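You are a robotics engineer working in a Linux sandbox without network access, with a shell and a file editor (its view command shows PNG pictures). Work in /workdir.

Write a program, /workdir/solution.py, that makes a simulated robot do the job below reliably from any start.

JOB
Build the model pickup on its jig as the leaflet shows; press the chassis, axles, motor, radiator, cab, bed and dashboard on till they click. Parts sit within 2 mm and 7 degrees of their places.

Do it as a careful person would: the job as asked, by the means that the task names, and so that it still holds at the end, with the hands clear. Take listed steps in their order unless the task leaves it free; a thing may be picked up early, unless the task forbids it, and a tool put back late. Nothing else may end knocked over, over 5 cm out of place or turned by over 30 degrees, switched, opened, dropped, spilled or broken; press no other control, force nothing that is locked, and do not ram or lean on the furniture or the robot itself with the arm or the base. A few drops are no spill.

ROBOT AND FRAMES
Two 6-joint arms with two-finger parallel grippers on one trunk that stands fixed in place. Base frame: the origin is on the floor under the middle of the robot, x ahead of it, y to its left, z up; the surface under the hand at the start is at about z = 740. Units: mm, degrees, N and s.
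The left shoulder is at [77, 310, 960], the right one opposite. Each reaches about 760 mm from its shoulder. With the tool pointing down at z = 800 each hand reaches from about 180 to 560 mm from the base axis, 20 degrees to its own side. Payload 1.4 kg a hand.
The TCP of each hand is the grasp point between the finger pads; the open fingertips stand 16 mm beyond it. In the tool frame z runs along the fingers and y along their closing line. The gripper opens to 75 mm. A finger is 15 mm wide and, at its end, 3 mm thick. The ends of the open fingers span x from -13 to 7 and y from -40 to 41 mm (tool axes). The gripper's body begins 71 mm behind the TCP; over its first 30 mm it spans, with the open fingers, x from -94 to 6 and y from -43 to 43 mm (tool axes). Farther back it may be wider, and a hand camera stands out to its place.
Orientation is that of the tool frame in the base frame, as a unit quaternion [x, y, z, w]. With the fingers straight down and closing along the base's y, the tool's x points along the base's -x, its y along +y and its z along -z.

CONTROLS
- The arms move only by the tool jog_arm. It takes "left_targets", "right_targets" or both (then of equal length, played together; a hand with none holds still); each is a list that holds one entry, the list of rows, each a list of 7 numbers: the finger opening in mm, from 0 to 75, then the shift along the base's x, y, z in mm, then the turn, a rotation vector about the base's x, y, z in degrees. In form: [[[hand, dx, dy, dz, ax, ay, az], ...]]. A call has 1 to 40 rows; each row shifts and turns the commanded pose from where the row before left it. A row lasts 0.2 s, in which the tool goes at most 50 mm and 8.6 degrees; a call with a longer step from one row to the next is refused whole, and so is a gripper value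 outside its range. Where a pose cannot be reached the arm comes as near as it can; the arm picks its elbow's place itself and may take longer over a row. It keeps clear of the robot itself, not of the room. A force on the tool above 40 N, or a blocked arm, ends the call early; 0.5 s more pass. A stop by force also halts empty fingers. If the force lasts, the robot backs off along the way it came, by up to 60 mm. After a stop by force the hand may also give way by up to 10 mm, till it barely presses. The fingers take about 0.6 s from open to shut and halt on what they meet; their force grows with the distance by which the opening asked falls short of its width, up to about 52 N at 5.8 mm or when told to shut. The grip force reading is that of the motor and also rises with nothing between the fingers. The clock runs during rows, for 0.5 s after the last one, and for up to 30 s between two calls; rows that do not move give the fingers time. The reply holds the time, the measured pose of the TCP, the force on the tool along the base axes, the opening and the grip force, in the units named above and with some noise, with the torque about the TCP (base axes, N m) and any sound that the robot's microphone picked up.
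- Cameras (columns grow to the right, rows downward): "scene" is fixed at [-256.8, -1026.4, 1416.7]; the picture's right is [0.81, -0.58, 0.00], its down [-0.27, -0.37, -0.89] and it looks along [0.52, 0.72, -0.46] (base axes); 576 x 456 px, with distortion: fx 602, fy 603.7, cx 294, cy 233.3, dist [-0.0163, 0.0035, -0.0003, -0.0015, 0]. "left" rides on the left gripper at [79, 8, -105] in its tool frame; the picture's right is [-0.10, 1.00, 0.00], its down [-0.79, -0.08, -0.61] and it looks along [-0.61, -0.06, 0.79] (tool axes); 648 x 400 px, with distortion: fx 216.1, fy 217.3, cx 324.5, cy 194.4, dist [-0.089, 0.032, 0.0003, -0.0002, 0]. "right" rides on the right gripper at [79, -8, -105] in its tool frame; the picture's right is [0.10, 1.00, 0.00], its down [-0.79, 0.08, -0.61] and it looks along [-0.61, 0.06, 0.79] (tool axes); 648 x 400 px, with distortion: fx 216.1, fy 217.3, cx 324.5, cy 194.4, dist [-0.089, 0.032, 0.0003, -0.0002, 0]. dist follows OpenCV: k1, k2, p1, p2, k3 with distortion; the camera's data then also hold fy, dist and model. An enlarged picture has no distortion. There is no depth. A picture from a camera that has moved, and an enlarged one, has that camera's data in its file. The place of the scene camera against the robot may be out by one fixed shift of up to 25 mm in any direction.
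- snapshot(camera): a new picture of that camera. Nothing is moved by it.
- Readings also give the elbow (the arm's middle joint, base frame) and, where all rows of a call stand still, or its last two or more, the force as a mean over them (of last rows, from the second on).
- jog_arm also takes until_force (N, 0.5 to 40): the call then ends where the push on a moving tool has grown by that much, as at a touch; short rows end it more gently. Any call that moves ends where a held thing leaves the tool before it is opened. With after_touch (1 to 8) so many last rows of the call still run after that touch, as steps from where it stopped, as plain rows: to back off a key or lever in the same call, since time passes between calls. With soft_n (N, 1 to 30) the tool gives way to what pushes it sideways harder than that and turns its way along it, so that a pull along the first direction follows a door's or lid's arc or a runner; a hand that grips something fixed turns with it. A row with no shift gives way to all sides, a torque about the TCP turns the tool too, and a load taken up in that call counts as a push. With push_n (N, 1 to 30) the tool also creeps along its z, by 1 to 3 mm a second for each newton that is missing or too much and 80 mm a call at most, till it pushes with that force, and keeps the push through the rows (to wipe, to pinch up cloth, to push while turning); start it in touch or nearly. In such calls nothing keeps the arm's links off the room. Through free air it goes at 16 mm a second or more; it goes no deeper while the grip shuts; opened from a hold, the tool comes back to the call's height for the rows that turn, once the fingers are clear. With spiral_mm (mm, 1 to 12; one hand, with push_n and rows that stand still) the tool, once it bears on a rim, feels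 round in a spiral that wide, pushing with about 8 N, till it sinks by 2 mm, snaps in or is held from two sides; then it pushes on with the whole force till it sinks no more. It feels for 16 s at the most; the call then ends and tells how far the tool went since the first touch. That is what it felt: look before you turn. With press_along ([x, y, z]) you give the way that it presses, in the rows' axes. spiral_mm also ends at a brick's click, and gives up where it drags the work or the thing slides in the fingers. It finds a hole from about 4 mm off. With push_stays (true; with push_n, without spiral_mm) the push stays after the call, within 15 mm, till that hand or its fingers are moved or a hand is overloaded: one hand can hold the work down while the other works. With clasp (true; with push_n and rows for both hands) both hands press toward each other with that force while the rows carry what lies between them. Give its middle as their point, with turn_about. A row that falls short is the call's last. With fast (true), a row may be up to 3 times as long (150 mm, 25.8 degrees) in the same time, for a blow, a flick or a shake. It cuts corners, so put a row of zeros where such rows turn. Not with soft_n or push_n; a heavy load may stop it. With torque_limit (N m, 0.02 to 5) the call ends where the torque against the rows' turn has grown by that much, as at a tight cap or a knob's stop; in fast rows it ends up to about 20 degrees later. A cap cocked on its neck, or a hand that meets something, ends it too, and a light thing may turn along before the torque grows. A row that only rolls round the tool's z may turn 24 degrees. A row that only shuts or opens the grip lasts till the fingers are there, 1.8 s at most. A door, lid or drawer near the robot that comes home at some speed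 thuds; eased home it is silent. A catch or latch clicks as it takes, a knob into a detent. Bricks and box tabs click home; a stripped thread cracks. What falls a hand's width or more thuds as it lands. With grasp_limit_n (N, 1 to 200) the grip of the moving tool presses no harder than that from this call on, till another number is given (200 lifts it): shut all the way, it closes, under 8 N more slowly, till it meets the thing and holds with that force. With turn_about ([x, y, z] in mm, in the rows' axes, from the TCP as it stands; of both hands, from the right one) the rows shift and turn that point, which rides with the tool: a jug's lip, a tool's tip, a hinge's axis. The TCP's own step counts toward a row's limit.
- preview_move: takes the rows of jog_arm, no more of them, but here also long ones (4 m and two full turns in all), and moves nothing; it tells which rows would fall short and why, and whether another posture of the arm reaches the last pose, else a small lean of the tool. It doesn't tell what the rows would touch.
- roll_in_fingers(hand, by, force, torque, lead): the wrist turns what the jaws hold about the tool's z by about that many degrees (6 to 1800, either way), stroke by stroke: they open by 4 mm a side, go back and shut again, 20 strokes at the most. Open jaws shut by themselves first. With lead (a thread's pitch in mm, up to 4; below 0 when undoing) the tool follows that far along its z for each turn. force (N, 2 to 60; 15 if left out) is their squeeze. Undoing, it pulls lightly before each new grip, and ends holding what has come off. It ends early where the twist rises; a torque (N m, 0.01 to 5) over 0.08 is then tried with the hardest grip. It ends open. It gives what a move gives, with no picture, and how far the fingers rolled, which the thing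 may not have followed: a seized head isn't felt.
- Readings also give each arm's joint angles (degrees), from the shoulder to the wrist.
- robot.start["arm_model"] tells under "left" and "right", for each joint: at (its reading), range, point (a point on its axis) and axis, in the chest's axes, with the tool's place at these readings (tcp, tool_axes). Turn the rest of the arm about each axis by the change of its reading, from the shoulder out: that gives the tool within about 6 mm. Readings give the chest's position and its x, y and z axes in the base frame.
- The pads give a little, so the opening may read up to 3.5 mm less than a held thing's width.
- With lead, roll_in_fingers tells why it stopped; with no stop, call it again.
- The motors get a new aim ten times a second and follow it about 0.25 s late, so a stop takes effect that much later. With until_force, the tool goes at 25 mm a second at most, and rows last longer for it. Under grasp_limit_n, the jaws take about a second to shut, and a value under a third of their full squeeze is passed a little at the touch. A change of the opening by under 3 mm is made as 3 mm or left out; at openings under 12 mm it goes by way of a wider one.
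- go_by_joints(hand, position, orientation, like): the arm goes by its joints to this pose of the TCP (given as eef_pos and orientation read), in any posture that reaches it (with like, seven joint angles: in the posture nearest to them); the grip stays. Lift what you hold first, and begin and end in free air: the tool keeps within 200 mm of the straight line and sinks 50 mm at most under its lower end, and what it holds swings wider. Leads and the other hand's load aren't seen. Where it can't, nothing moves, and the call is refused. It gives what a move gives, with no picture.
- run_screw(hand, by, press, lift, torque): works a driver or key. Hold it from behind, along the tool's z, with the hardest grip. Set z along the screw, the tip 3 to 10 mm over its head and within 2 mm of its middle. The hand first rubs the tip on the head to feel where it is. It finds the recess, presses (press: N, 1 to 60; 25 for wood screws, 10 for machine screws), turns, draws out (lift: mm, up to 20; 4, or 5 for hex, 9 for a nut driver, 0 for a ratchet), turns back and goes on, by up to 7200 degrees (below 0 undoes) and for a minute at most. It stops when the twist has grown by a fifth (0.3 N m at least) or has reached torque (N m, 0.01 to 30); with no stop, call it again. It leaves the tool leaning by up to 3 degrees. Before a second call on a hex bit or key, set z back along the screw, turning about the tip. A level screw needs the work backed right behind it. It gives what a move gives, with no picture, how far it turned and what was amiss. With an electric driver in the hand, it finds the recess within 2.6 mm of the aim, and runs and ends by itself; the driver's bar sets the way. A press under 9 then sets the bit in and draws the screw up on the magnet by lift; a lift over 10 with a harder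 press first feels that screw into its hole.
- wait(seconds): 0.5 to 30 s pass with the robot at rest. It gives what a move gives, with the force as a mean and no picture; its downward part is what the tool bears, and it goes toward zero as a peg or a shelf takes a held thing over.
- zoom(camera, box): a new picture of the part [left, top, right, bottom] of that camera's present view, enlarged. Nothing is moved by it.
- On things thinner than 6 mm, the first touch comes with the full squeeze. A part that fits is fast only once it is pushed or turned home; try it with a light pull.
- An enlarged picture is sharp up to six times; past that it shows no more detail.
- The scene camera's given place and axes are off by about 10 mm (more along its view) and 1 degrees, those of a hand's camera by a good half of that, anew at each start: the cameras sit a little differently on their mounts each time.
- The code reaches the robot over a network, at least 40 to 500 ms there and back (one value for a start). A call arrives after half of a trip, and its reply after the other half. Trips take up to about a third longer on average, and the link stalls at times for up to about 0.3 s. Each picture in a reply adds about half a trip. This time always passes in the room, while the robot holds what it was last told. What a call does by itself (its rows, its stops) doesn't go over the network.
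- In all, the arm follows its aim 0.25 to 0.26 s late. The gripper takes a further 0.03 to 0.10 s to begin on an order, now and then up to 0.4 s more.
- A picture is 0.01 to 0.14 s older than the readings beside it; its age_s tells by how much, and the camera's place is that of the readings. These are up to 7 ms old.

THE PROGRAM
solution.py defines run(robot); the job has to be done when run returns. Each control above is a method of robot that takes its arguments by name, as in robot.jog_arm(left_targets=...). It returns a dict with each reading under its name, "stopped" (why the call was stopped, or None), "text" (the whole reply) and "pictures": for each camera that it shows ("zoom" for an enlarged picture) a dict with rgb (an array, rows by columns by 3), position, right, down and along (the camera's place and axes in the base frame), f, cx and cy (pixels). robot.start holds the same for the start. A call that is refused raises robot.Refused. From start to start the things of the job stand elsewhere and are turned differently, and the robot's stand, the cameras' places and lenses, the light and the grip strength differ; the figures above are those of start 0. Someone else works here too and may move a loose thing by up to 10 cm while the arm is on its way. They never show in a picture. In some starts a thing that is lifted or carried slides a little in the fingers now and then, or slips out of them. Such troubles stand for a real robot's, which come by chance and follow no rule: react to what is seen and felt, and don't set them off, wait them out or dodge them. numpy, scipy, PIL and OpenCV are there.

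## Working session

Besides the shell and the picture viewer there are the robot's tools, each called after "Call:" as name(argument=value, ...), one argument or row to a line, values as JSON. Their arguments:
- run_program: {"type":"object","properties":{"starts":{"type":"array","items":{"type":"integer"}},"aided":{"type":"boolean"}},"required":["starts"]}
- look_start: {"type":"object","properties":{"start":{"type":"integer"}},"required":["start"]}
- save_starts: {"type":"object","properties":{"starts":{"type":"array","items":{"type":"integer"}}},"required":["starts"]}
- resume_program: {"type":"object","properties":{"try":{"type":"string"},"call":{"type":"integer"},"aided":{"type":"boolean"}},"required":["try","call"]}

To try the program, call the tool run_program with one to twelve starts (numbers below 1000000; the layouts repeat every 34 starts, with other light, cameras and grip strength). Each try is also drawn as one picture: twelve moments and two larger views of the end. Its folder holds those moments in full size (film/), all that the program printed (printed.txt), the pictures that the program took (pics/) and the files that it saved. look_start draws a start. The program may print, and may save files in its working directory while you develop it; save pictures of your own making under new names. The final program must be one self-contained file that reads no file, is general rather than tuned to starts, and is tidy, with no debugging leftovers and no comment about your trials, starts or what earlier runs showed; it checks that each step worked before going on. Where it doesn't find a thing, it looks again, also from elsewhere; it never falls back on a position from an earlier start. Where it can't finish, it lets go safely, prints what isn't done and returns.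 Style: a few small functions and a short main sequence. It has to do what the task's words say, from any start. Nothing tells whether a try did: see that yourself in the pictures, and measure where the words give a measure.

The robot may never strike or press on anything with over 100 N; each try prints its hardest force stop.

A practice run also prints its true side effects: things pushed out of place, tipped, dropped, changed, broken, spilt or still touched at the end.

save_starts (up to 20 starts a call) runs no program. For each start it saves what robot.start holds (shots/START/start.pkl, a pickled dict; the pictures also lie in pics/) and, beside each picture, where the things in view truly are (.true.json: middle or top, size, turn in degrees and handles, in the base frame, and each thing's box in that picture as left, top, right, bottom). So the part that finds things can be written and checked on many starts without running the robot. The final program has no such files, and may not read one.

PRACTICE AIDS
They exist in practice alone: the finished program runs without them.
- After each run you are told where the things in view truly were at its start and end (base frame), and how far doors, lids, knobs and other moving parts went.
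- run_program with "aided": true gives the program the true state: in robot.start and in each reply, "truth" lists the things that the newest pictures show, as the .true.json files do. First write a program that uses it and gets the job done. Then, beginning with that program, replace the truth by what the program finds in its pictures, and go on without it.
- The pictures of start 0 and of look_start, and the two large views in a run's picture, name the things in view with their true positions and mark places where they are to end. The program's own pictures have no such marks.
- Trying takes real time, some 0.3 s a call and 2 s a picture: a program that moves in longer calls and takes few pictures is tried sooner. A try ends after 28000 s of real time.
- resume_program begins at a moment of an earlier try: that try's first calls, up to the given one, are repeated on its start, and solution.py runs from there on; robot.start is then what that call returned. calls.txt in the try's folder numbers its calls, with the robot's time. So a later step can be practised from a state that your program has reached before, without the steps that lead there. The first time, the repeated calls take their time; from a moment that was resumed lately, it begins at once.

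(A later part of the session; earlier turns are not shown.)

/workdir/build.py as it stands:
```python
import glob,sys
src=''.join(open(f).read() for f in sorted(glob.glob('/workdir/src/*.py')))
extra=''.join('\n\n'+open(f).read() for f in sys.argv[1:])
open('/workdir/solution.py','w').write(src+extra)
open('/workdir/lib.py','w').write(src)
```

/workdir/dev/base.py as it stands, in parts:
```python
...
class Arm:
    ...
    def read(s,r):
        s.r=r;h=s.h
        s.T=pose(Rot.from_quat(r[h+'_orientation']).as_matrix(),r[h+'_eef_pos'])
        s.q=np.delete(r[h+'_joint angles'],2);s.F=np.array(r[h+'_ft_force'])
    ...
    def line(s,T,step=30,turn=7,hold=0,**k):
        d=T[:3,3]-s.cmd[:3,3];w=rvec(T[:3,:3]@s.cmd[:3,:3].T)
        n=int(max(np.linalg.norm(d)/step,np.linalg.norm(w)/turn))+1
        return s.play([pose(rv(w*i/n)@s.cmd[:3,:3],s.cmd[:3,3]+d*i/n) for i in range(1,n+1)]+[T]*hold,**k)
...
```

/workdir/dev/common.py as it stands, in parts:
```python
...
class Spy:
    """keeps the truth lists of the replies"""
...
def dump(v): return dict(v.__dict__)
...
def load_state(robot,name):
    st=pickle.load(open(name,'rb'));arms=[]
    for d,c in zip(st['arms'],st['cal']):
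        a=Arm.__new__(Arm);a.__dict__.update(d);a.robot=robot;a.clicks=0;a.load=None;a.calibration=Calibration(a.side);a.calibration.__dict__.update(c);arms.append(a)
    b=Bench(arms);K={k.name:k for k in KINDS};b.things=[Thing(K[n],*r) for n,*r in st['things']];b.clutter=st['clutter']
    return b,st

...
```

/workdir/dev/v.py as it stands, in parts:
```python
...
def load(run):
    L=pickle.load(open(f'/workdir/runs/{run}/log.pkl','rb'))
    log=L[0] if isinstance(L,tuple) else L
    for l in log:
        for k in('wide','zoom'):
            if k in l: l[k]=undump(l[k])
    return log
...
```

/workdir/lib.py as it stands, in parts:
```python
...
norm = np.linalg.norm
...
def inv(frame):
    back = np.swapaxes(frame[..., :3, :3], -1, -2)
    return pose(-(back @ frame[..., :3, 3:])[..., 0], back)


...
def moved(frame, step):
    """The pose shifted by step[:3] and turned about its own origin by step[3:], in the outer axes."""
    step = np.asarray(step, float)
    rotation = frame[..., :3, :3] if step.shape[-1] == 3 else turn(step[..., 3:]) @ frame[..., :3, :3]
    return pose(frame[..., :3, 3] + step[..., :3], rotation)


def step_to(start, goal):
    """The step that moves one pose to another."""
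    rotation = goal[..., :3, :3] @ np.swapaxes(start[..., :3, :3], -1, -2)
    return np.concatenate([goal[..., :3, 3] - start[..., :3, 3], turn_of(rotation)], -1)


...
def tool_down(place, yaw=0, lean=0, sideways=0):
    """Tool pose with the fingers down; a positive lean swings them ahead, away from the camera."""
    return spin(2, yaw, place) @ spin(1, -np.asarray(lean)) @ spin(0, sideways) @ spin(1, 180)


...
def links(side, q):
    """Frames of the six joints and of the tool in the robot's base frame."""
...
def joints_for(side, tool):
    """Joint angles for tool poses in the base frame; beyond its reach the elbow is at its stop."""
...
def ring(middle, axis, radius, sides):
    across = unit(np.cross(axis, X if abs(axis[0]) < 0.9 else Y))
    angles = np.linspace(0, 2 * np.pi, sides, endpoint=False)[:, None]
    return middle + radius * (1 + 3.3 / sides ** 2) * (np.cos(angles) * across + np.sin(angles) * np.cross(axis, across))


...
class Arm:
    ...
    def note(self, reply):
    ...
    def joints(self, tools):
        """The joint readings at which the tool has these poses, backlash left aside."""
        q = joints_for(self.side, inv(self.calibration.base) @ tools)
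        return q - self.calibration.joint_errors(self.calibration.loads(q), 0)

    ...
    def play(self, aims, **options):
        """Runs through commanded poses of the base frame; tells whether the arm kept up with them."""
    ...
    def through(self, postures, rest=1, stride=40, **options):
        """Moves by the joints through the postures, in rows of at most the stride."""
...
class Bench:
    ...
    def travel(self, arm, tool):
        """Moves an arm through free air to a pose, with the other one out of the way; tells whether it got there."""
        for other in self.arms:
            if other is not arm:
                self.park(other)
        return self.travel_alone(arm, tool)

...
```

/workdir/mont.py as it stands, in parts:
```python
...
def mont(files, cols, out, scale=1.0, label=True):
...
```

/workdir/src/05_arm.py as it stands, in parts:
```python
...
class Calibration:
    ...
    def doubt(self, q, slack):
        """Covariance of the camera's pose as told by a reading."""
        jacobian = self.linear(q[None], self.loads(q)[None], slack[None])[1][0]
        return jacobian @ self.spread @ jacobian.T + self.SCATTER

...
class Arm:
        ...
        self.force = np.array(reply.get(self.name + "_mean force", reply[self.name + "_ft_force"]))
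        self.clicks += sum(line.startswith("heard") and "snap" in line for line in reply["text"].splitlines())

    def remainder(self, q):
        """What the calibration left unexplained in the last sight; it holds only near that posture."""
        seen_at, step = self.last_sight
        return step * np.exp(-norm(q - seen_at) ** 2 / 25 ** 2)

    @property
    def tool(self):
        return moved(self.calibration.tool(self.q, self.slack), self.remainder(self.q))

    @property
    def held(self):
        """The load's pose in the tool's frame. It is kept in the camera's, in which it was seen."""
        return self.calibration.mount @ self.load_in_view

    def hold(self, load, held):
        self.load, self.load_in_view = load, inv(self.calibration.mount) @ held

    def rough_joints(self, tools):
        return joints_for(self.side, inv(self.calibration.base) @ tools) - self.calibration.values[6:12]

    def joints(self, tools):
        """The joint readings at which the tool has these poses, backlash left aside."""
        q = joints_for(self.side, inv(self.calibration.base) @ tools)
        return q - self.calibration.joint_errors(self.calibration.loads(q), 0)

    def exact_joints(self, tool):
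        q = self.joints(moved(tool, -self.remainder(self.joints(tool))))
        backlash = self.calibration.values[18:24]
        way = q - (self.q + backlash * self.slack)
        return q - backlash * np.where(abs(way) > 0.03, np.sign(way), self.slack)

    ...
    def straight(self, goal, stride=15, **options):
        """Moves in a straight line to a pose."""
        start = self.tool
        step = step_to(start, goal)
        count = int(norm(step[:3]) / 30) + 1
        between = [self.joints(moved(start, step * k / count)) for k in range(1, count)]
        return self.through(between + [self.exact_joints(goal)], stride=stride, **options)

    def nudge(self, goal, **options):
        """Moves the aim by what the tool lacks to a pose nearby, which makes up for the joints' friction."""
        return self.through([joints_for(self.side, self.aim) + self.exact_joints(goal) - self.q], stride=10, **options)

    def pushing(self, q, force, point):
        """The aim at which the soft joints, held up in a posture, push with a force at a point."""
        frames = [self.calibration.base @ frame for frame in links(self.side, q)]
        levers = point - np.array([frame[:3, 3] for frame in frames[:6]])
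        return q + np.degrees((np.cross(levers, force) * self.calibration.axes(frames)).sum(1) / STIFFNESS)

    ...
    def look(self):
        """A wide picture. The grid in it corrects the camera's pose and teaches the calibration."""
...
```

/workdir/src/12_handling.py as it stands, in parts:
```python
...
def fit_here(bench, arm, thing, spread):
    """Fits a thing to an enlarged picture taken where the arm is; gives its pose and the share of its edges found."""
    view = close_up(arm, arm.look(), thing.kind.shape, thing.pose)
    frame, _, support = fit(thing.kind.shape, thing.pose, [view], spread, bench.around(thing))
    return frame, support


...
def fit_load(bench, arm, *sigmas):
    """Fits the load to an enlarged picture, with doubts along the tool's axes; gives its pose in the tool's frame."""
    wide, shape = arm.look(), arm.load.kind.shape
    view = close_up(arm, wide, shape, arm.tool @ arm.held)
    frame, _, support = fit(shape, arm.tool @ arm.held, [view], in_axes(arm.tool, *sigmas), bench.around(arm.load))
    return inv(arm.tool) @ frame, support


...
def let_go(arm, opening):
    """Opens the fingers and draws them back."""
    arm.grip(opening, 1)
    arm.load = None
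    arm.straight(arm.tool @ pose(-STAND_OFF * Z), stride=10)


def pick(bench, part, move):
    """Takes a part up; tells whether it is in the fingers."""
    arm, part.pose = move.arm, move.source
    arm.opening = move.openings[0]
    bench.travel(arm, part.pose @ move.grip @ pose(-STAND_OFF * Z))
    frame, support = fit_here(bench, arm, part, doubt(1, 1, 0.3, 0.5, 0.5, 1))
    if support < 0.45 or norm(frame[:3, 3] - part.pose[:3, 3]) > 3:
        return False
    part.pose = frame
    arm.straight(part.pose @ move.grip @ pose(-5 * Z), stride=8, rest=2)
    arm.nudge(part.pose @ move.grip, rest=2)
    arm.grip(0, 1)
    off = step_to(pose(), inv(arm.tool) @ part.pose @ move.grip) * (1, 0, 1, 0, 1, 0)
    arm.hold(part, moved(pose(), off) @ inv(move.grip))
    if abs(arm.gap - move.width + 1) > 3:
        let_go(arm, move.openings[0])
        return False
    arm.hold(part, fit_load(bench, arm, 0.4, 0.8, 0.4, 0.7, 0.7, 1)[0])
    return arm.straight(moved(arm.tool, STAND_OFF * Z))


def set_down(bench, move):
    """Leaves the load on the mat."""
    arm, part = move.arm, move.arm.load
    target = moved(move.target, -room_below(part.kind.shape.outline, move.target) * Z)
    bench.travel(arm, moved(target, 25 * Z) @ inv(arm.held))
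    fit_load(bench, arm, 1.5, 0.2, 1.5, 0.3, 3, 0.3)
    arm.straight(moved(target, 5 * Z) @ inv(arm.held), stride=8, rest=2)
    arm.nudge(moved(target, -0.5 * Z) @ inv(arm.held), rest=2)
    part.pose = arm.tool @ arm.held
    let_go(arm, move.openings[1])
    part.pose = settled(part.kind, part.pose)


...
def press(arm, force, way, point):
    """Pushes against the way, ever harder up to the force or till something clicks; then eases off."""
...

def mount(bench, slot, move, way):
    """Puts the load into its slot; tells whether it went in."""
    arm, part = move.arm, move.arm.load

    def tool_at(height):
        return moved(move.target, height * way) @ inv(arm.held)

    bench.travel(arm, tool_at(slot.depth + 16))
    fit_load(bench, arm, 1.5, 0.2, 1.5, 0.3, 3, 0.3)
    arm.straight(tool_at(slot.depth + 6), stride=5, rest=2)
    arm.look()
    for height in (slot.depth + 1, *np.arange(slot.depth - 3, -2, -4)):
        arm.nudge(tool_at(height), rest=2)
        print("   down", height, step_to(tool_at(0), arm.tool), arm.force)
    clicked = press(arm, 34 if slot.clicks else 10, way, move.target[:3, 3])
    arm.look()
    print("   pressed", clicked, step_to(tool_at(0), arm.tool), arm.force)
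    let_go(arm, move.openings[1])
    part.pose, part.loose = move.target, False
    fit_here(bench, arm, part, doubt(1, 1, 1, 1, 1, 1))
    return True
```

View /workdir/m.png

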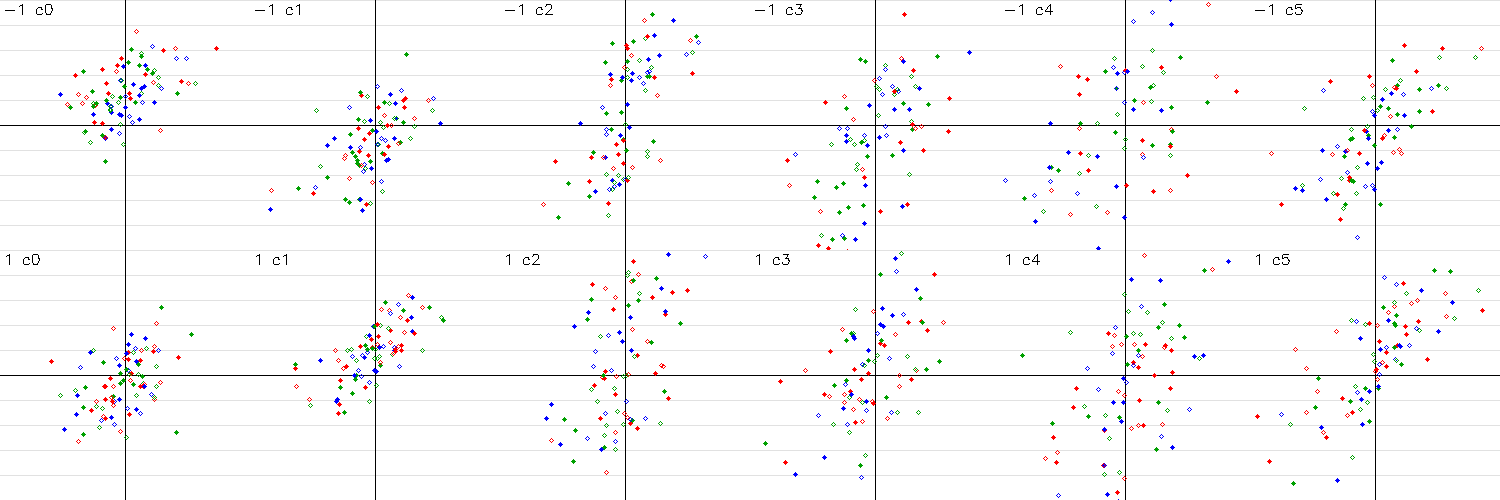

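```bash
cd /workdir; cat > dev/x11.py <<'E'
def run(robot):
    robot=Spy(robot);b,st=load_state(robot,'/workdir/runs/013_start11/state.pkl');R,L=b.arms;log=[]
    a=L;b.travel(a,tool_down((200,80,90),0,10));aim0=a.aim
    def rec(tag): log.append((tag,a.aim,a.reading,np.array(a.reply[a.name+'_joint angles'])[[0,1,3,4,5,6]],a.reply['clock'],a.force))
    rec('start')
    for k in range(4): a.note(robot.wait(seconds=2));rec('wait')
    for ax in range(6):
        s=(.4,.4,.6,.12,.12,.12)[ax]
        for d in [1]*12+[-1]*20+[1]*8:
            a.play([moved(a.aim,np.eye(6)[ax]*s*d)]);rec(ax)
    pickle.dump(log,open('log.pkl','wb'))
E
python build.py dev/common.py dev/x11.py
```

```text
(no output)
```

Call:
resume_program(
  try="013_start11",
  call=77,
)

```text
start 11: the program ran to its end; ended at 347 s after 245 calls; force stops 0; side effects: none; picture: runs/021_start11/film.png
truly, at the start (base frame, mm): chrome truck bumper middle [282.0, 311.0, 754.0], turned 118.0 degrees; whitewall wheel middle [384.0, 311.0, 773.0], turned -90.0 degrees; whitewall wheel middle [430.0, 311.0, 773.0], turned -90.0 degrees; chrome truck bumper middle [302.0, 177.0, 754.0], turned -106.0 degrees; whitewall wheel middle [476.0, 311.0, 773.0], turned -90.0 degrees; whitewall wheel middle [522.0, 311.0, 773.0], turned -90.0 degrees; tan bucket seat middle [249.0, -246.0, 763.0], turned -165.0 degrees; tan bucket seat middle [521.0, 39.0, 763.0], turned -59.0 degrees; chrome windshield middle [398.0, -224.0, 761.0], turned -111.0 degrees; chrome roll bar middle [254.0, -293.0, 769.0], turned 125.0 degrees; white fuel tank middle [319.0, -311.0, 760.0], turned 2.0 degrees; black chassis middle [323.0, 10.0, 754.0], turned -90.0 degrees; gray axle middle [372.0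, -28.0, 751.0], turned -176.0 degrees; gray axle middle [472.0, 175.0, 751.0], turned 14.0 degrees; yellow truck motor middle [383.0, 205.0, 765.0], turned -90.0 degrees; chrome radiator shell middle [264.0, 28.0, 753.0], turned -141.0 degrees
truly, at the end (base frame, mm): chrome truck bumper middle [282.0, 311.0, 754.0], turned 118.0 degrees; whitewall wheel middle [384.0, 311.0, 773.0], turned -90.0 degrees; whitewall wheel middle [430.0, 311.0, 773.0], turned -90.0 degrees; chrome truck bumper middle [302.0, 177.0, 754.0], turned -106.0 degrees; whitewall wheel middle [476.0, 311.0, 773.0], turned -90.0 degrees; whitewall wheel middle [522.0, 311.0, 773.0], turned -90.0 degrees; tan bucket seat middle [249.0, -246.0, 763.0], turned -165.0 degrees; tan bucket seat middle [521.0, 39.0, 763.0], turned -59.0 degrees; chrome windshield middle [398.0, -224.0, 761.0], turned -111.0 degrees; chrome roll bar middle [254.0, -293.0, 769.0], turned 125.0 degrees; white fuel tank middle [319.0, -311.0, 760.0], turned 2.0 degrees; black chassis middle [323.0, 10.0, 754.0], turned -90.0 degrees; gray axle middle [372.0, -28.0, 751.0], turned -176.0 degrees; gray axle middle [472.0, 175.0, 751.0], turned 14.0 degrees; yellow truck motor middle [383.0, 205.0, 765.0], turned -90.0 degrees; chrome radiator shell middle [264.0, 28.0, 753.0], turned -141.0 degrees
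```

```bash
cd /workdir; cat > dev/fr4.py <<'E'
import pickle,numpy as np,cv2,sys
sys.path.insert(0,'/workdir');from mont import mont
from lib import *
np.set_printoptions(precision=2,suppress=True,linewidth=200)
log=pickle.load(open(sys.argv[1],'rb'));ims=[]
A=np.array([l[1] for l in log]);Q=np.array([l[2] for l in log]);A0=A[0]
CA,CQ=step_to(A0,A),step_to(A0,Q);JA,JQ=joints_for(-1,A),joints_for(-1,Q);JQ=JQ-JA[0];JA=JA-JA[0]
for tag,a,q in(('c',CA,CQ),('j',JA,JQ)):
  for j in range(6):
    im=np.full((100,1500,3),255,np.uint8);lo,hi=min(a[:,j].min(),q[:,j].min()),max(a[:,j].max(),q[:,j].max());m=(lo+hi)/2;s=90/max(hi-lo,1)
    P=lambda k,y:(int(10+k*1480/len(a)),int(50-(y-m)*s))
    for k in range(1,len(a)): cv2.line(im,P(k-1,a[k-1,j]),P(k,a[k,j]),(0,0,0));cv2.line(im,P(k-1,q[k-1,j]),P(k,q[k,j]),(0,0,255))
    cv2.line(im,(0,0),(1500,0),(200,)*3);cv2.putText(im,'%s%d range %.1f'%(tag,j,hi-lo),(3,14),0,.5,(255,0,0));ims.append(im)
mont(ims,1,'m.png',1)
E
python dev/fr4.py runs/021_start11/log.pkl
```

```text
(no output)
```

View /workdir/m.png

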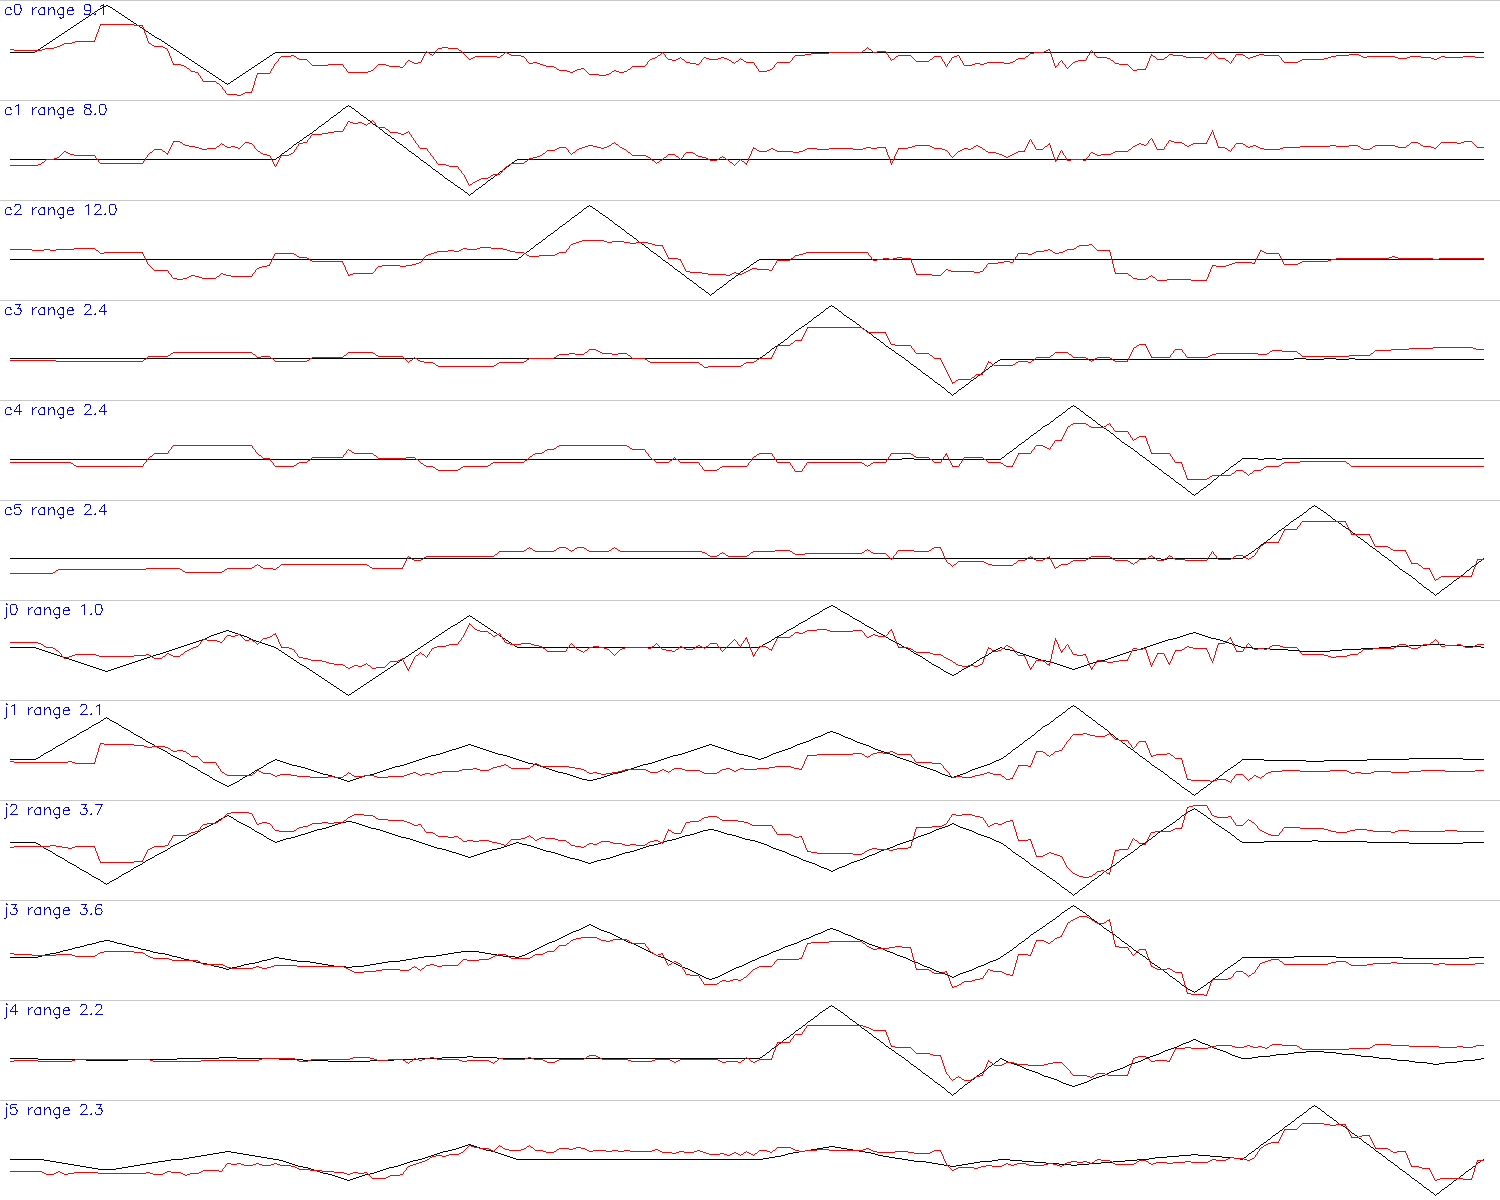

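```bash
cd /workdir; cat > dev/x12.py <<'E'
def run(robot):
    robot=Spy(robot);b,st=load_state(robot,'/workdir/runs/013_start11/state.pkl');R,L=b.arms
    for a,T in ((L,tool_down((200,80,90),0,10)),(R,tool_down((215,-60,80),70,-15))):
        b.travel(a,moved(T,(0,0,20)))
        q=a.joints(T);up=a.joints(moved(T,(0,0,12)))-q;print(a.name,'up',up)
        sg=np.where(abs(up)>.1,np.sign(up),1)
        for tag,back,n in (('vert',up,3),('diag',up+sg*np.maximum(np.array([.5,.9,.8,.7,.7,.7])-abs(up),0),3),('diag1',up+sg*np.maximum(np.array([.5,.9,.8,.7,.7,.7])-abs(up),0),1),('slow',up+sg*np.maximum(np.array([.5,.9,.8,.7,.7,.7])-abs(up),0),8)):
            off=np.zeros(6);E=[];O=[]
            for it in range(7):
                a.through([q+off+2*back,q+off+2*back,*(q+off+back*(1-k/n) for k in range(n+1))],rest=1)
                e=step_to(links(a.side,q)[-1],a.reading);E.append(e);O.append(q+off-a.q)
                off=np.mean(O,0)
            E=np.array(E);O=np.array(O)
            print(tag,'rms',np.sqrt((E[1:]**2).mean(0)),'off',O.mean(0),'sd',O.std(0))
            for k in range(2):
                a.through([q+off-up*(k+1)*4/12],rest=1);print('    on',step_to(links(a.side,q)[-1],a.reading))
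E
python build.py dev/common.py dev/x12.py
```

```text
(no output)
```

Call:
resume_program(
  try="013_start11",
  call=77,
)

```text
start 11: the program ran to its end; ended at 240 s after 75 calls; force stops 0; side effects: none; picture: runs/022_start11/film.png
truly, at the start (base frame, mm): chrome truck bumper middle [282.0, 311.0, 754.0], turned 118.0 degrees; whitewall wheel middle [384.0, 311.0, 773.0], turned -90.0 degrees; whitewall wheel middle [430.0, 311.0, 773.0], turned -90.0 degrees; chrome truck bumper middle [302.0, 177.0, 754.0], turned -106.0 degrees; whitewall wheel middle [476.0, 311.0, 773.0], turned -90.0 degrees; whitewall wheel middle [522.0, 311.0, 773.0], turned -90.0 degrees; tan bucket seat middle [249.0, -246.0, 763.0], turned -165.0 degrees; tan bucket seat middle [521.0, 39.0, 763.0], turned -59.0 degrees; chrome windshield middle [398.0, -224.0, 761.0], turned -111.0 degrees; chrome roll bar middle [254.0, -293.0, 769.0], turned 125.0 degrees; white fuel tank middle [319.0, -311.0, 760.0], turned 2.0 degrees; black chassis middle [323.0, 10.0, 754.0], turned -90.0 degrees; gray axle middle [372.0, -28.0, 751.0], turned -176.0 degrees; gray axle middle [472.0, 175.0, 751.0], turned 14.0 degrees; yellow truck motor middle [383.0, 205.0, 765.0], turned -90.0 degrees; chrome radiator shell middle [264.0, 28.0, 753.0], turned -141.0 degrees
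truly, at the end (base frame, mm): chrome truck bumper middle [282.0, 311.0, 754.0], turned 118.0 degrees; whitewall wheel middle [384.0, 311.0, 773.0], turned -90.0 degrees; whitewall wheel middle [430.0, 311.0, 773.0], turned -90.0 degrees; chrome truck bumper middle [302.0, 177.0, 754.0], turned -106.0 degrees; whitewall wheel middle [476.0, 311.0, 773.0], turned -90.0 degrees; whitewall wheel middle [522.0, 311.0, 773.0], turned -90.0 degrees; tan bucket seat middle [249.0, -246.0, 763.0], turned -165.0 degrees; tan bucket seat middle [521.0, 39.0, 763.0], turned -59.0 degrees; chrome windshield middle [398.0, -224.0, 761.0], turned -111.0 degrees; chrome roll bar middle [254.0, -293.0, 769.0], turned 125.0 degrees; white fuel tank middle [319.0, -311.0, 760.0], turned 2.0 degrees; black chassis middle [323.0, 10.0, 754.0], turned -90.0 degrees; gray axle middle [372.0, -28.0, 751.0], turned -176.0 degrees; gray axle middle [472.0, 175.0, 751.0], turned 14.0 degrees; yellow truck motor middle [383.0, 205.0, 765.0], turned -90.0 degrees; chrome radiator shell middle [264.0, 28.0, 753.0], turned -141.0 degrees
left up [-0.01 -0.78 -1.49  2.27 -0.   -0.01]
vert rms [0.56 0.58 0.4  0.18 0.08 0.12] off [-0.12  0.52 -0.08 -0.11 -0.17  0.1 ] sd [0.09 0.04 0.12 0.06 0.13 0.05]
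    on [-0.21  0.06 -3.83  0.18  0.01  0.12]
    on [-0.81  0.06 -7.83  0.06  0.02  0.12]
diag rms [0.62 0.6  1.14 0.14 0.23 0.22] off [-0.23  0.43 -0.11 -0.04 -0.4  -0.24] sd [0.07 0.27 0.4  0.35 0.08 0.17]
    on [ 0.49  0.06 -3.53  0.09  0.24 -0.23]
    on [ 0.39  0.26 -7.73  0.09  0.24 -0.23]
diag1 rms [0.84 1.13 0.87 0.11 0.19 0.11] off [-0.26  0.68 -0.21 -0.11 -0.43 -0.24] sd [0.12 0.18 0.25 0.22 0.1  0.17]
    on [-0.31 -0.94 -3.83 -0.16 -0.33 -0.01]
    on [-0.61 -0.54 -8.13 -0.05 -0.21  0.11]
slow rms [0.79 0.71 0.84 0.15 0.21 0.18] off [-0.15  0.78 -0.31  0.01 -0.34  0.06] sd [0.06 0.1  0.24 0.18 0.13 0.15]
    on [-0.51  0.36 -5.03  0.07  0.01  0.  ]
    on [-0.71  0.46 -8.13  0.07 -0.1   0.  ]
right up [-0.01 -1.28 -0.    1.28  0.   -0.01]
vert rms [ 58.61 163.22 103.09   7.76   9.11  23.86] off [  71.82  106.01 -127.62   53.71    8.26   -1.32] sd [17.72 28.9  36.68 16.89  2.03  0.74]
    on [ 50.27 -78.95  59.46   6.21  -7.28 -13.9 ]
    on [ 38.57 -47.25  37.36   5.16  -5.87  -9.46]
diag rms [20.72 27.61 26.99  3.2   4.36  5.7 ] off [  14.13   63.16 -105.54   57.5     0.71   -3.57] sd [ 3.4  18.84 32.26 17.47  0.13  1.  ]
    on [ 14.67 -15.65  17.56   2.8   -3.87  -3.69]
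    on [ 15.27 -11.85  14.66   2.85  -4.09  -3.26]
diag1 rms [ 6.27 10.37 10.62  1.71  2.97  2.21] off [   4.28   55.83 -105.29   57.12   -1.12   -2.34] sd [ 1.09 17.14 32.09 17.58  0.36  0.67]
    on [ 6.67 -5.45 12.06  2.03 -3.55 -1.57]
    on [ 3.57 -7.65  8.56  1.36 -2.6  -1.33]
slow rms [2.8  4.8  9.72 1.47 2.84 0.87] off [   1.39   55.03 -104.53   56.62   -1.58   -1.37] sd [ 0.36 16.92 31.9  17.43  0.49  0.37]
    on [ 1.77 -3.05  9.56  1.48 -2.88 -0.57]
    on [ 5.17  0.35  7.56  1.89 -3.41 -0.27]
```

```bash
cd /workdir
python - <<'E'
import re
s=open('src/05_arm.py').read()
old=s[s.index('    def nudge('):s.index('    def pushing(')]
new='''    @property
    def lead(self):
        """How far the joints' aim is ahead of them, which is what their friction takes."""
        return joints_for(self.side, self.aim) - self.q

    def creep(self, goal, way, tolerance):
        """Goes on against the way to a pose nearby; while it ends off the line, it backs up and comes again."""
        run_up = self.joints(moved(goal, 10 * way)) - self.joints(goal)
        for shares in ((0.2, 0), *[(1, 0.6, 0.3, 0)] * 5):
            aim = self.exact_joints(goal) + self.lead
            self.through([aim + share * run_up for share in shares])
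            miss = step_to(self.tool, goal)[:3]
            print("      creep", miss)
            if norm(np.cross(miss, way)) < tolerance and abs(miss @ way) < 2 * tolerance:
                break

'''
s=s.replace(old,new);open('src/05_arm.py','w').write(s)
s=open('src/12_handling.py').read()
s=s.replace("arm.nudge(part.pose @ move.grip, rest=2)","arm.creep(part.pose @ move.grip, -(part.pose @ move.grip)[:3, 2], 1)")
s=s.replace("arm.nudge(moved(target, -0.5 * Z) @ inv(arm.held), rest=2)","arm.creep(target @ inv(arm.held), Z, 2)")
s=s[:s.index('def mount(')]+'''def mount(bench, slot, move, way):
    """Puts the load into its slot; tells whether it went in."""
    arm, part = move.arm, move.arm.load

    def tool_at(height):
        return moved(move.target, height * way) @ inv(arm.held)

    def height():
        return step_to(tool_at(0), arm.tool)[:3] @ way

    bench.travel(arm, tool_at(slot.depth + 16))
    fit_load(bench, arm, 1.5, 0.2, 1.5, 0.3, 3, 0.3)
    arm.straight(tool_at(slot.depth + 6), stride=5, rest=1)
    arm.look()
    arm.creep(tool_at(slot.depth + 1.5), way, 0.55)
    lead, inside = arm.lead + arm.exact_joints(tool_at(0)) - arm.joints(tool_at(0)), tool_at(slot.depth - 8)
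    for radius in (0, 2, 3.5, 5):
        circle = [*ring(0 * Z, way, radius, 10)] * (radius > 0) + [0 * Z]
        arm.through([arm.joints(moved(inside, aside)) + lead for aside in circle], stride=3)
        print("   in", radius, step_to(tool_at(0), arm.tool), arm.force)
        if height() < slot.depth - 3.2:
            break
    if slot.depth > 8:
        arm.through([arm.joints(tool_at(-2)) + lead], stride=3)
        print("   deeper", step_to(tool_at(0), arm.tool), arm.force)
    clicked = press(arm, 34 if slot.clicks else 8, way, move.target[:3, 3])
    arm.look()
    print("   pressed", clicked, step_to(tool_at(0), arm.tool), arm.force)
    let_go(arm, move.openings[1])
    part.pose, part.loose = move.target, False
    fit_here(bench, arm, part, doubt(1, 1, 1, 1, 1, 1))
    return True
'''
open('src/12_handling.py','w').write(s)
E
echo '{"state":"013_start11/state.pkl","last":6,"skip":[]}' > dev/arg.json; python build.py dev/common.py dev/x9.py
```

```text
(no output)
```

Call:
resume_program(
  try="013_start11",
  call=77,
)

```text
start 11: the program ran to its end; ended at 488 s after 262 calls; force stops 0; side effects: none; picture: runs/023_start11/film.png
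truly, at the start (base frame, mm): chrome truck bumper middle [282.0, 311.0, 754.0], turned 118.0 degrees; whitewall wheel middle [384.0, 311.0, 773.0], turned -90.0 degrees; whitewall wheel middle [430.0, 311.0, 773.0], turned -90.0 degrees; chrome truck bumper middle [302.0, 177.0, 754.0], turned -106.0 degrees; whitewall wheel middle [476.0, 311.0, 773.0], turned -90.0 degrees; whitewall wheel middle [522.0, 311.0, 773.0], turned -90.0 degrees; tan bucket seat middle [249.0, -246.0, 763.0], turned -165.0 degrees; tan bucket seat middle [521.0, 39.0, 763.0], turned -59.0 degrees; chrome windshield middle [398.0, -224.0, 761.0], turned -111.0 degrees; chrome roll bar middle [254.0, -293.0, 769.0], turned 125.0 degrees; white fuel tank middle [319.0, -311.0, 760.0], turned 2.0 degrees; black chassis middle [323.0, 10.0, 754.0], turned -90.0 degrees; gray axle middle [372.0, -28.0, 751.0], turned -176.0 degrees; gray axle middle [472.0, 175.0, 751.0], turned 14.0 degrees; yellow truck motor middle [383.0, 205.0, 765.0], turned -90.0 degrees; chrome radiator shell middle [264.0, 28.0, 753.0], turned -141.0 degrees
truly, at the end (base frame, mm): chrome truck bumper middle [282.0, 311.0, 754.0], turned 118.0 degrees; whitewall wheel middle [412.0, -78.0, 793.0], turned -90.0 degrees; whitewall wheel middle [410.0, 108.0, 793.0], turned -90.0 degrees; chrome truck bumper middle [302.0, 177.0, 754.0], turned -106.0 degrees; whitewall wheel middle [495.0, 108.0, 793.0], turned -90.0 degrees; whitewall wheel middle [496.0, -78.0, 793.0], turned -90.0 degrees; tan bucket seat middle [249.0, -246.0, 763.0], turned -165.0 degrees; tan bucket seat middle [521.0, 39.0, 763.0], turned -59.0 degrees; chrome windshield middle [398.0, -224.0, 761.0], turned -111.0 degrees; chrome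 roll bar middle [254.0, -293.0, 769.0], turned 125.0 degrees; white fuel tank middle [319.0, -311.0, 760.0], turned 2.0 degrees; black chassis middle [453.0, 10.0, 786.0], turned -90.0 degrees; gray axle middle [454.0, -78.0, 793.0], turned 90.0 degrees; gray axle middle [453.0, 108.0, 793.0], turned 90.0 degrees; yellow truck motor middle [383.0, 205.0, 765.0], turned -90.0 degrees; chrome radiator shell middle [264.0, 28.0, 753.0], turned -141.0 degrees
1.1 -3.8]
   left 46 (60, 60) 0/10 0/10 True
   fit 28 pick wheel q0.82 [-0.1  0.1  0.1  0.  -0.2  0.2] 
      creep [1.17 0.39 1.88]
      creep [-1.23 -0.61 -1.61]
      creep [-0.45 -0.35 -0.87]
   fit 29 pick wheel q0.86 [ 0.5  0.5  0.4 -0.  -0.4  0.3] 
   gap 44.8 held [-0.4  0.5 -0.5 -0.  -0.5 -0.3]
   fit 30 mount wheel q0.88 [-0.1 -0.   0.1  0.   0.1 -0. ] 
      creep [1.33 0.75 0.84]
      creep [0.76 0.53 0.1 ]
   in 0 [13.85  0.49 -0.11 -0.36 -1.15  0.44] [ 3.9 -0.5 -1.3]
   in 2 [13.88  0.53  2.31 -0.39 -1.25  0.54] [ 0.7 -0.1 -1. ]
   in 3.5 [13.34  0.25  1.64 -0.4  -1.36  0.45] [ 0.5  0.  -0.9]
   in 5 [12.95  0.15  1.05 -0.39 -1.36  0.35] [-0.2  1.  -1.6]
   deeper [ 3.35  0.05  0.65 -0.39 -1.18  0.35] [ 4.  -1.8 -1.3]
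   pressed False [-0.46  0.11  0.47 -0.59 -0.09  0.2 ] [-0.7  0.4 -0.2]
   fit 31 mount wheel q0.88 [-0.3  0.1  0.4  0.1  0.1  0.1] 
STEP 5 wheel call 269
   inspect 33 wheel True q0.82 [-1.9  1.2  0.3  0.3 -0.9  1.1]
   left 46 (60, 60) 0/0 0/0 True
   fit 34 pick wheel q0.81 [-0.1 -0.1  0.3 -0.  -0.3  0. ] 
      creep [0.25 0.21 0.68]
   fit 35 pick wheel q0.82 [-0.3  0.4  0.3  0.  -0.1 -0.1] 
   gap 44.8 held [-0.2  0.4 -1.4 -0.   0.   0.1]
   fit 36 mount wheel q0.88 [-0.3  0.2  0.4  0.   0.   0. ] 
      creep [-0.27  0.54  0.67]
      creep [-0.32  1.38 -2.71]
      creep [ 1.07 -0.83  0.45]
      creep [-0.34  0.19  1.96]
      creep [-0.4   0.45 -1.6 ]
      creep [ 0.26 -0.42  0.6 ]
   in 0 [-12.     0.45   0.73   0.45   0.53  -0.23] [-3.2  2.   0.5]
   deeper [ 0.27  0.23  0.24  0.35  0.22 -0.3 ] [-3.1  2.1 -0.5]
   pressed False [ 0.56  0.01  0.29  0.22  0.23 -0.48] [ 1.2 -1.5  0.5]
   fit 37 mount wheel q0.83 [ 0.4  0.1  0.5  0.   0.  -0.1] 
STEP 6 wheel call 305
   inspect 39 wheel True q0.72 [-2.8  1.4  1.6  0.   0.3 -0.5]
   left 46 (60, 60) 1/20 5/20 True
   fit 40 pick wheel q0.84 [-0.2  0.  -0.2  0.  -0.2  0.2] 
      creep [0.81 1.2  0.6 ]
      creep [ 0.62 -1.75  0.47]
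      creep [-0.33 -0.94 -0.03]
   fit 41 pick wheel q0.88 [ 0.3  0.5 -0.2  0.  -0.1  0. ] 
   gap 44.8 held [ 0.3  0.5  0.1 -0.   0.  -0. ]
   fit 42 mount wheel q0.88 [ 0.2 -0.1 -0.2 -0.   0.3 -0.1] 
      creep [ 0.09 -0.27 -3.25]
      creep [ 0.48 -0.14 -0.2 ]
   in 0 [ 9.58  0.44  0.3  -0.16 -0.13  0.11] [ 4.3 -1.9  0. ]
   deeper [-0.5   0.26  0.46 -0.13 -0.27  0.03] [ 3.4 -3.  -1.2]
   pressed False [ 0.7   0.35  0.43 -0.07 -0.26  0.1 ] [-10.4   6.9   1. ]
   fit 43 mount wheel q0.86 [ 0.8 -0.8  0.8  0.1  0.3 -0.1] 
END 7 call 339
```

```bash
cd /workdir; head -75 runs/023_start11/printed.txt | cut -c1-130; ls runs/023_start11/film
```

```text
   inspect 1 jig True q0.75 [ 0.4  0.2 -0.  -0.1  0.1 -0.1]
STEP 0 chassis call 83
   inspect 3 chassis True q0.79 [ 0.2  0.3  0.2  0.  -0.  -0.1]
   left 43.6 (52, 58) -90/10 -90/10 True
   fit 4 pick chassis q0.78 [-0.4 -0.5  0.   0.1  0.1  0. ] 
      creep [-0.21  0.51 -0.61]
   fit 5 pick chassis q0.75 [ 0.3 -0.7  0.3  0.1 -0.3 -0.2] 
   gap 43.1 held [ 0.1  0.3  0.  -0.2  0.1  0.2]
   fit 6 mount chassis q0.80 [ 0.  -0.2 -0.1 -0.1 -0.   0. ] 
      creep [ 0.56 -1.14  1.02]
      creep [-0.02  0.65  2.17]
      creep [0.11 0.88 0.46]
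      creep [ 0.49  0.21 -1.11]
      creep [-0.43  0.39 -0.64]
      creep [ 1.3  -1.64  1.01]
   in 0 [-0.6   1.73  5.78  0.3   0.12  0.24] [-9.9  6.7  3.3]
   in 2 [ 0.01  0.35  2.44  0.01 -0.08  0.17] [ 3.4 -2.2  3.1]
   pressed True [-0.31  0.02  0.05 -0.26  0.11  0.15] [-5.2  4.2 -3.1]
   fit 7 mount chassis q0.83 [-0.3 -0.1  0.3  0.1 -0.   0.1] 
STEP 1 axle call 123
   inspect 9 axle True q0.78 [ 0.5  0.4 -0.6  0.1 -1.1 -0.3]
   left 11.8 (26, 17) -76/10 0/10 True
   fit 10 pick axle q0.76 [ 0.1  0.  -0.   0.   0.2  0.3] 
      creep [-0.97  1.26 -1.91]
      creep [1.9  0.16 1.49]
      creep [-1.11  0.35 -0.69]
      creep [ 0.8  -0.36 -0.52]
   fit 11 pick axle q0.67 [ 0.3 -0.   0.  -0.3  0.2 -0.1] 
   gap 11.2 held [-0.2  0.3  0.6  0.3 -0.1  0.1]
   fit 12 mount axle q0.73 [-0.3  0.   0.2 -0.   0.  -0.1] 
      creep [ 0.78 -0.68  1.45]
      creep [-1.82  0.59 -0.36]
      creep [ 0.59 -0.31  0.89]
      creep [ 0.35 -0.09 -0.65]
   in 0 [-0.38  0.18  1.06 -0.05 -0.17 -0.05] [-3.4  1.7  2.9]
   pressed True [-0.77  0.05 -0.02 -0.02 -0.42 -0.18] [-1.  -0.5 -0.3]
   fit 13 mount axle q0.81 [-0.7  0.2  0.4  0.3 -0.2 -0.4] 
STEP 2 axle call 160
   inspect 15 axle True q0.69 [ 0.2 -0.1 -0.   0.2 -0.9 -0.1]
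   right 11.8 (26, 15) 94/0 0/0 True
   fit 16 pick axle q0.69 [-0.3  0.1 -0.1 -0.   0.  -0.1] 
      creep [0.9  0.85 1.38]
      creep [-0.77 -1.49 -1.36]
      creep [1.34 1.02 1.02]
      creep [-0.35 -0.23 -0.57]
   fit 17 pick axle q0.62 [-0.4 -0.4 -0.3  0.  -0.1  0.1] 
   gap 11.5 held [-0.1  0.5 -0.5  0.1 -0.  -0.1]
   fit 18 mount axle q0.73 [-0.1 -0.1 -0.5  0.   0.   0. ] 
      creep [0.69 0.37 1.23]
      creep [ 0.14  0.27 -0.63]
   in 0 [ 0.08  0.08  0.91  0.15 -0.09 -0.08] [-8.8 -5.1  2.1]
   pressed True [-0.13  0.11  0.56  0.36 -0.33  0.04] [8.7 5.9 0.5]
   fit 19 mount axle q0.73 [ 0.   0.1  0.4 -0.4 -0.1  0.1] 
STEP 3 wheel call 197
   inspect 21 wheel True q0.79 [ 0.3  0.   0.5 -0.  -0.8  0. ]
   left 46 (60, 60) 0/0 0/0 True
   fit 22 pick wheel q0.84 [-0.   0.3  0.2 -0.  -0.   0.1] 
      creep [ 1.13 -0.19 -0.08]
      creep [-0.12 -0.08 -0.98]
   fit 23 pick wheel q0.84 [-0.4  0.4  0.   0.  -0.2 -0.1] 
   gap 44.8 held [ 0.3  0.4  0.6 -0.  -0.1  0.1]
   fit 24 mount wheel q0.84 [-0.2  0.   0.3  0.   0.1 -0. ] 
      creep [ 0.28  0.66 -0.47]
      creep [-0.96 -0.02 -0.09]
   in 0 [-14.64   0.81  -0.05   0.1    1.5   -0.11] [-4.2  0.8  0.4]
   in 2 [-11.37   0.8    0.61  -0.13   1.06  -0.1 ] [-1.7  0.3  1.3]
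   deeper [-2.82  0.48  0.1  -0.12  1.08 -0.22] [-8.3  4.   1.1]
   pressed False [-1.42  0.67  0.96 -0.09  0.93 -0.22] [-7.9  3.9 -0.2]
   fit 25 mount wheel q0.83 [-1.4  0.6  0.4 -0.  -0.2 -0.5] 
STEP 4 wheel call 232
   inspect 27 wheel True q0.71 [ 0.3  1.1  0.5  0.  -1.1 -3.8]
   left 46 (60, 60) 0/10 0/10 True
   fit 28 pick wheel q0.82 [-0.1  0.1  0.1  0.  -0.2  0.2] 
      creep [1.17 0.39 1.88]
      creep [-1.23 -0.61 -1.61]
00_127s.png
01_143s.png
02_163s.png
03_195s.png
04_218s.png
05_244s.png
06_274s.png
07_307s.png
08_342s.png
09_401s.png
10_444s.png
11_488s.png
```

View /workdir/runs/023_start11/film.png

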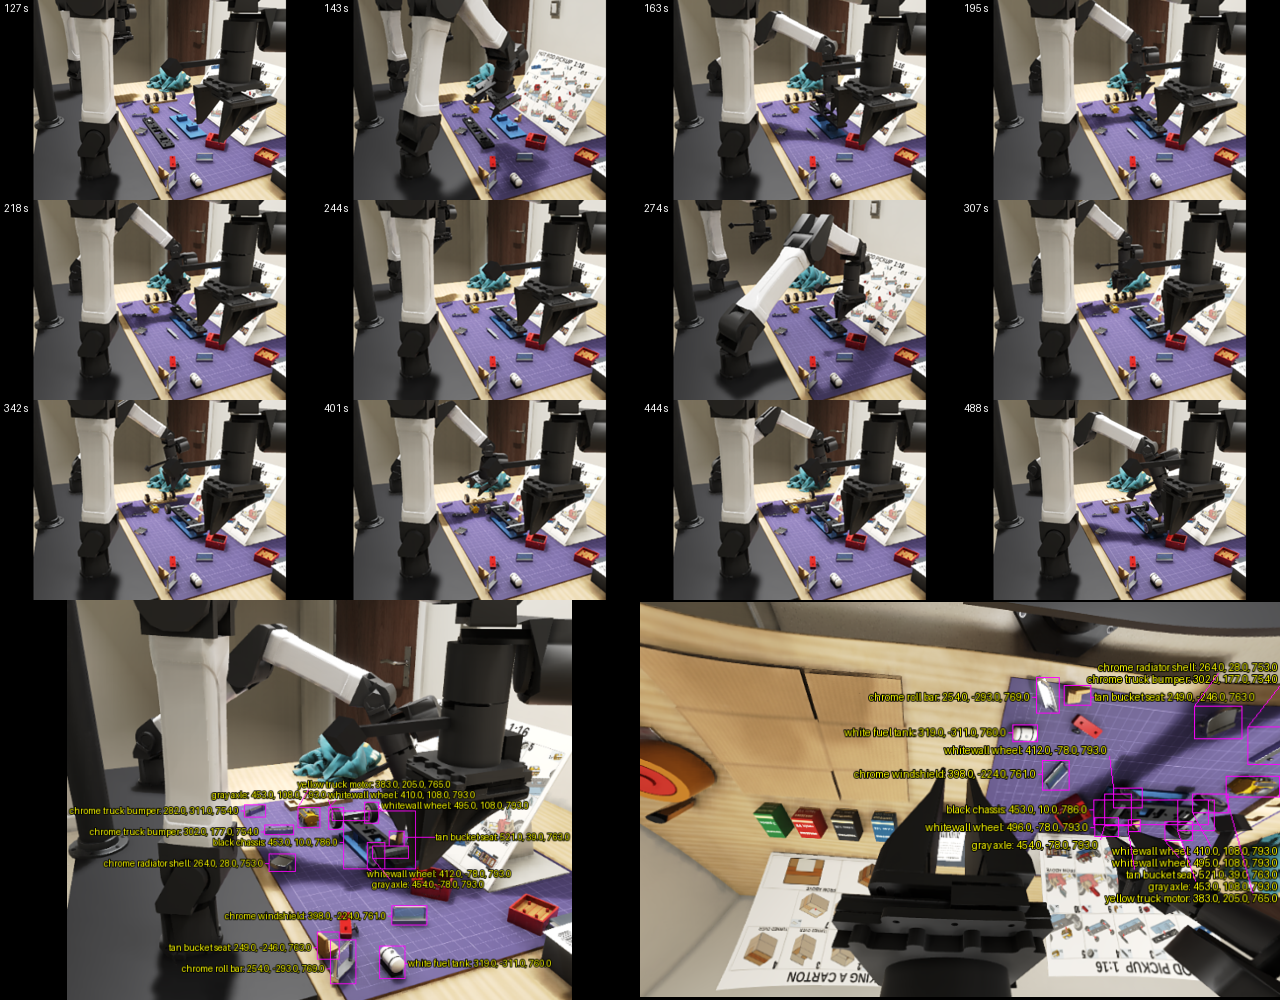

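```bash
cd /workdir; sed -i 's/aim = self.exact_joints(goal) + self.lead/aim = joints_for(self.side, self.aim) + gain * (self.exact_joints(goal) - self.q)/; s/for shares in ((0.2, 0), \*\[(1, 0.6, 0.3, 0)\] \* 5):/for gain, shares in ((1, (0.2, 0)), *[(0.6, (1, 0.6, 0.3, 0))] * 5):/' src/05_arm.py; sed -i 's/34 if slot.clicks else 8/34 if slot.clicks else 14/' src/12_handling.py; tail -2 runs/023_start11/calls.txt | cut -c1-200; echo '{"state":"023_start11/state7.pkl","last":18,"skip":[]}' > dev/arg.json; python build.py dev/common.py dev/x9.py
```

```text
338 487.6 s snapshot
339 487.8 s zoom
```

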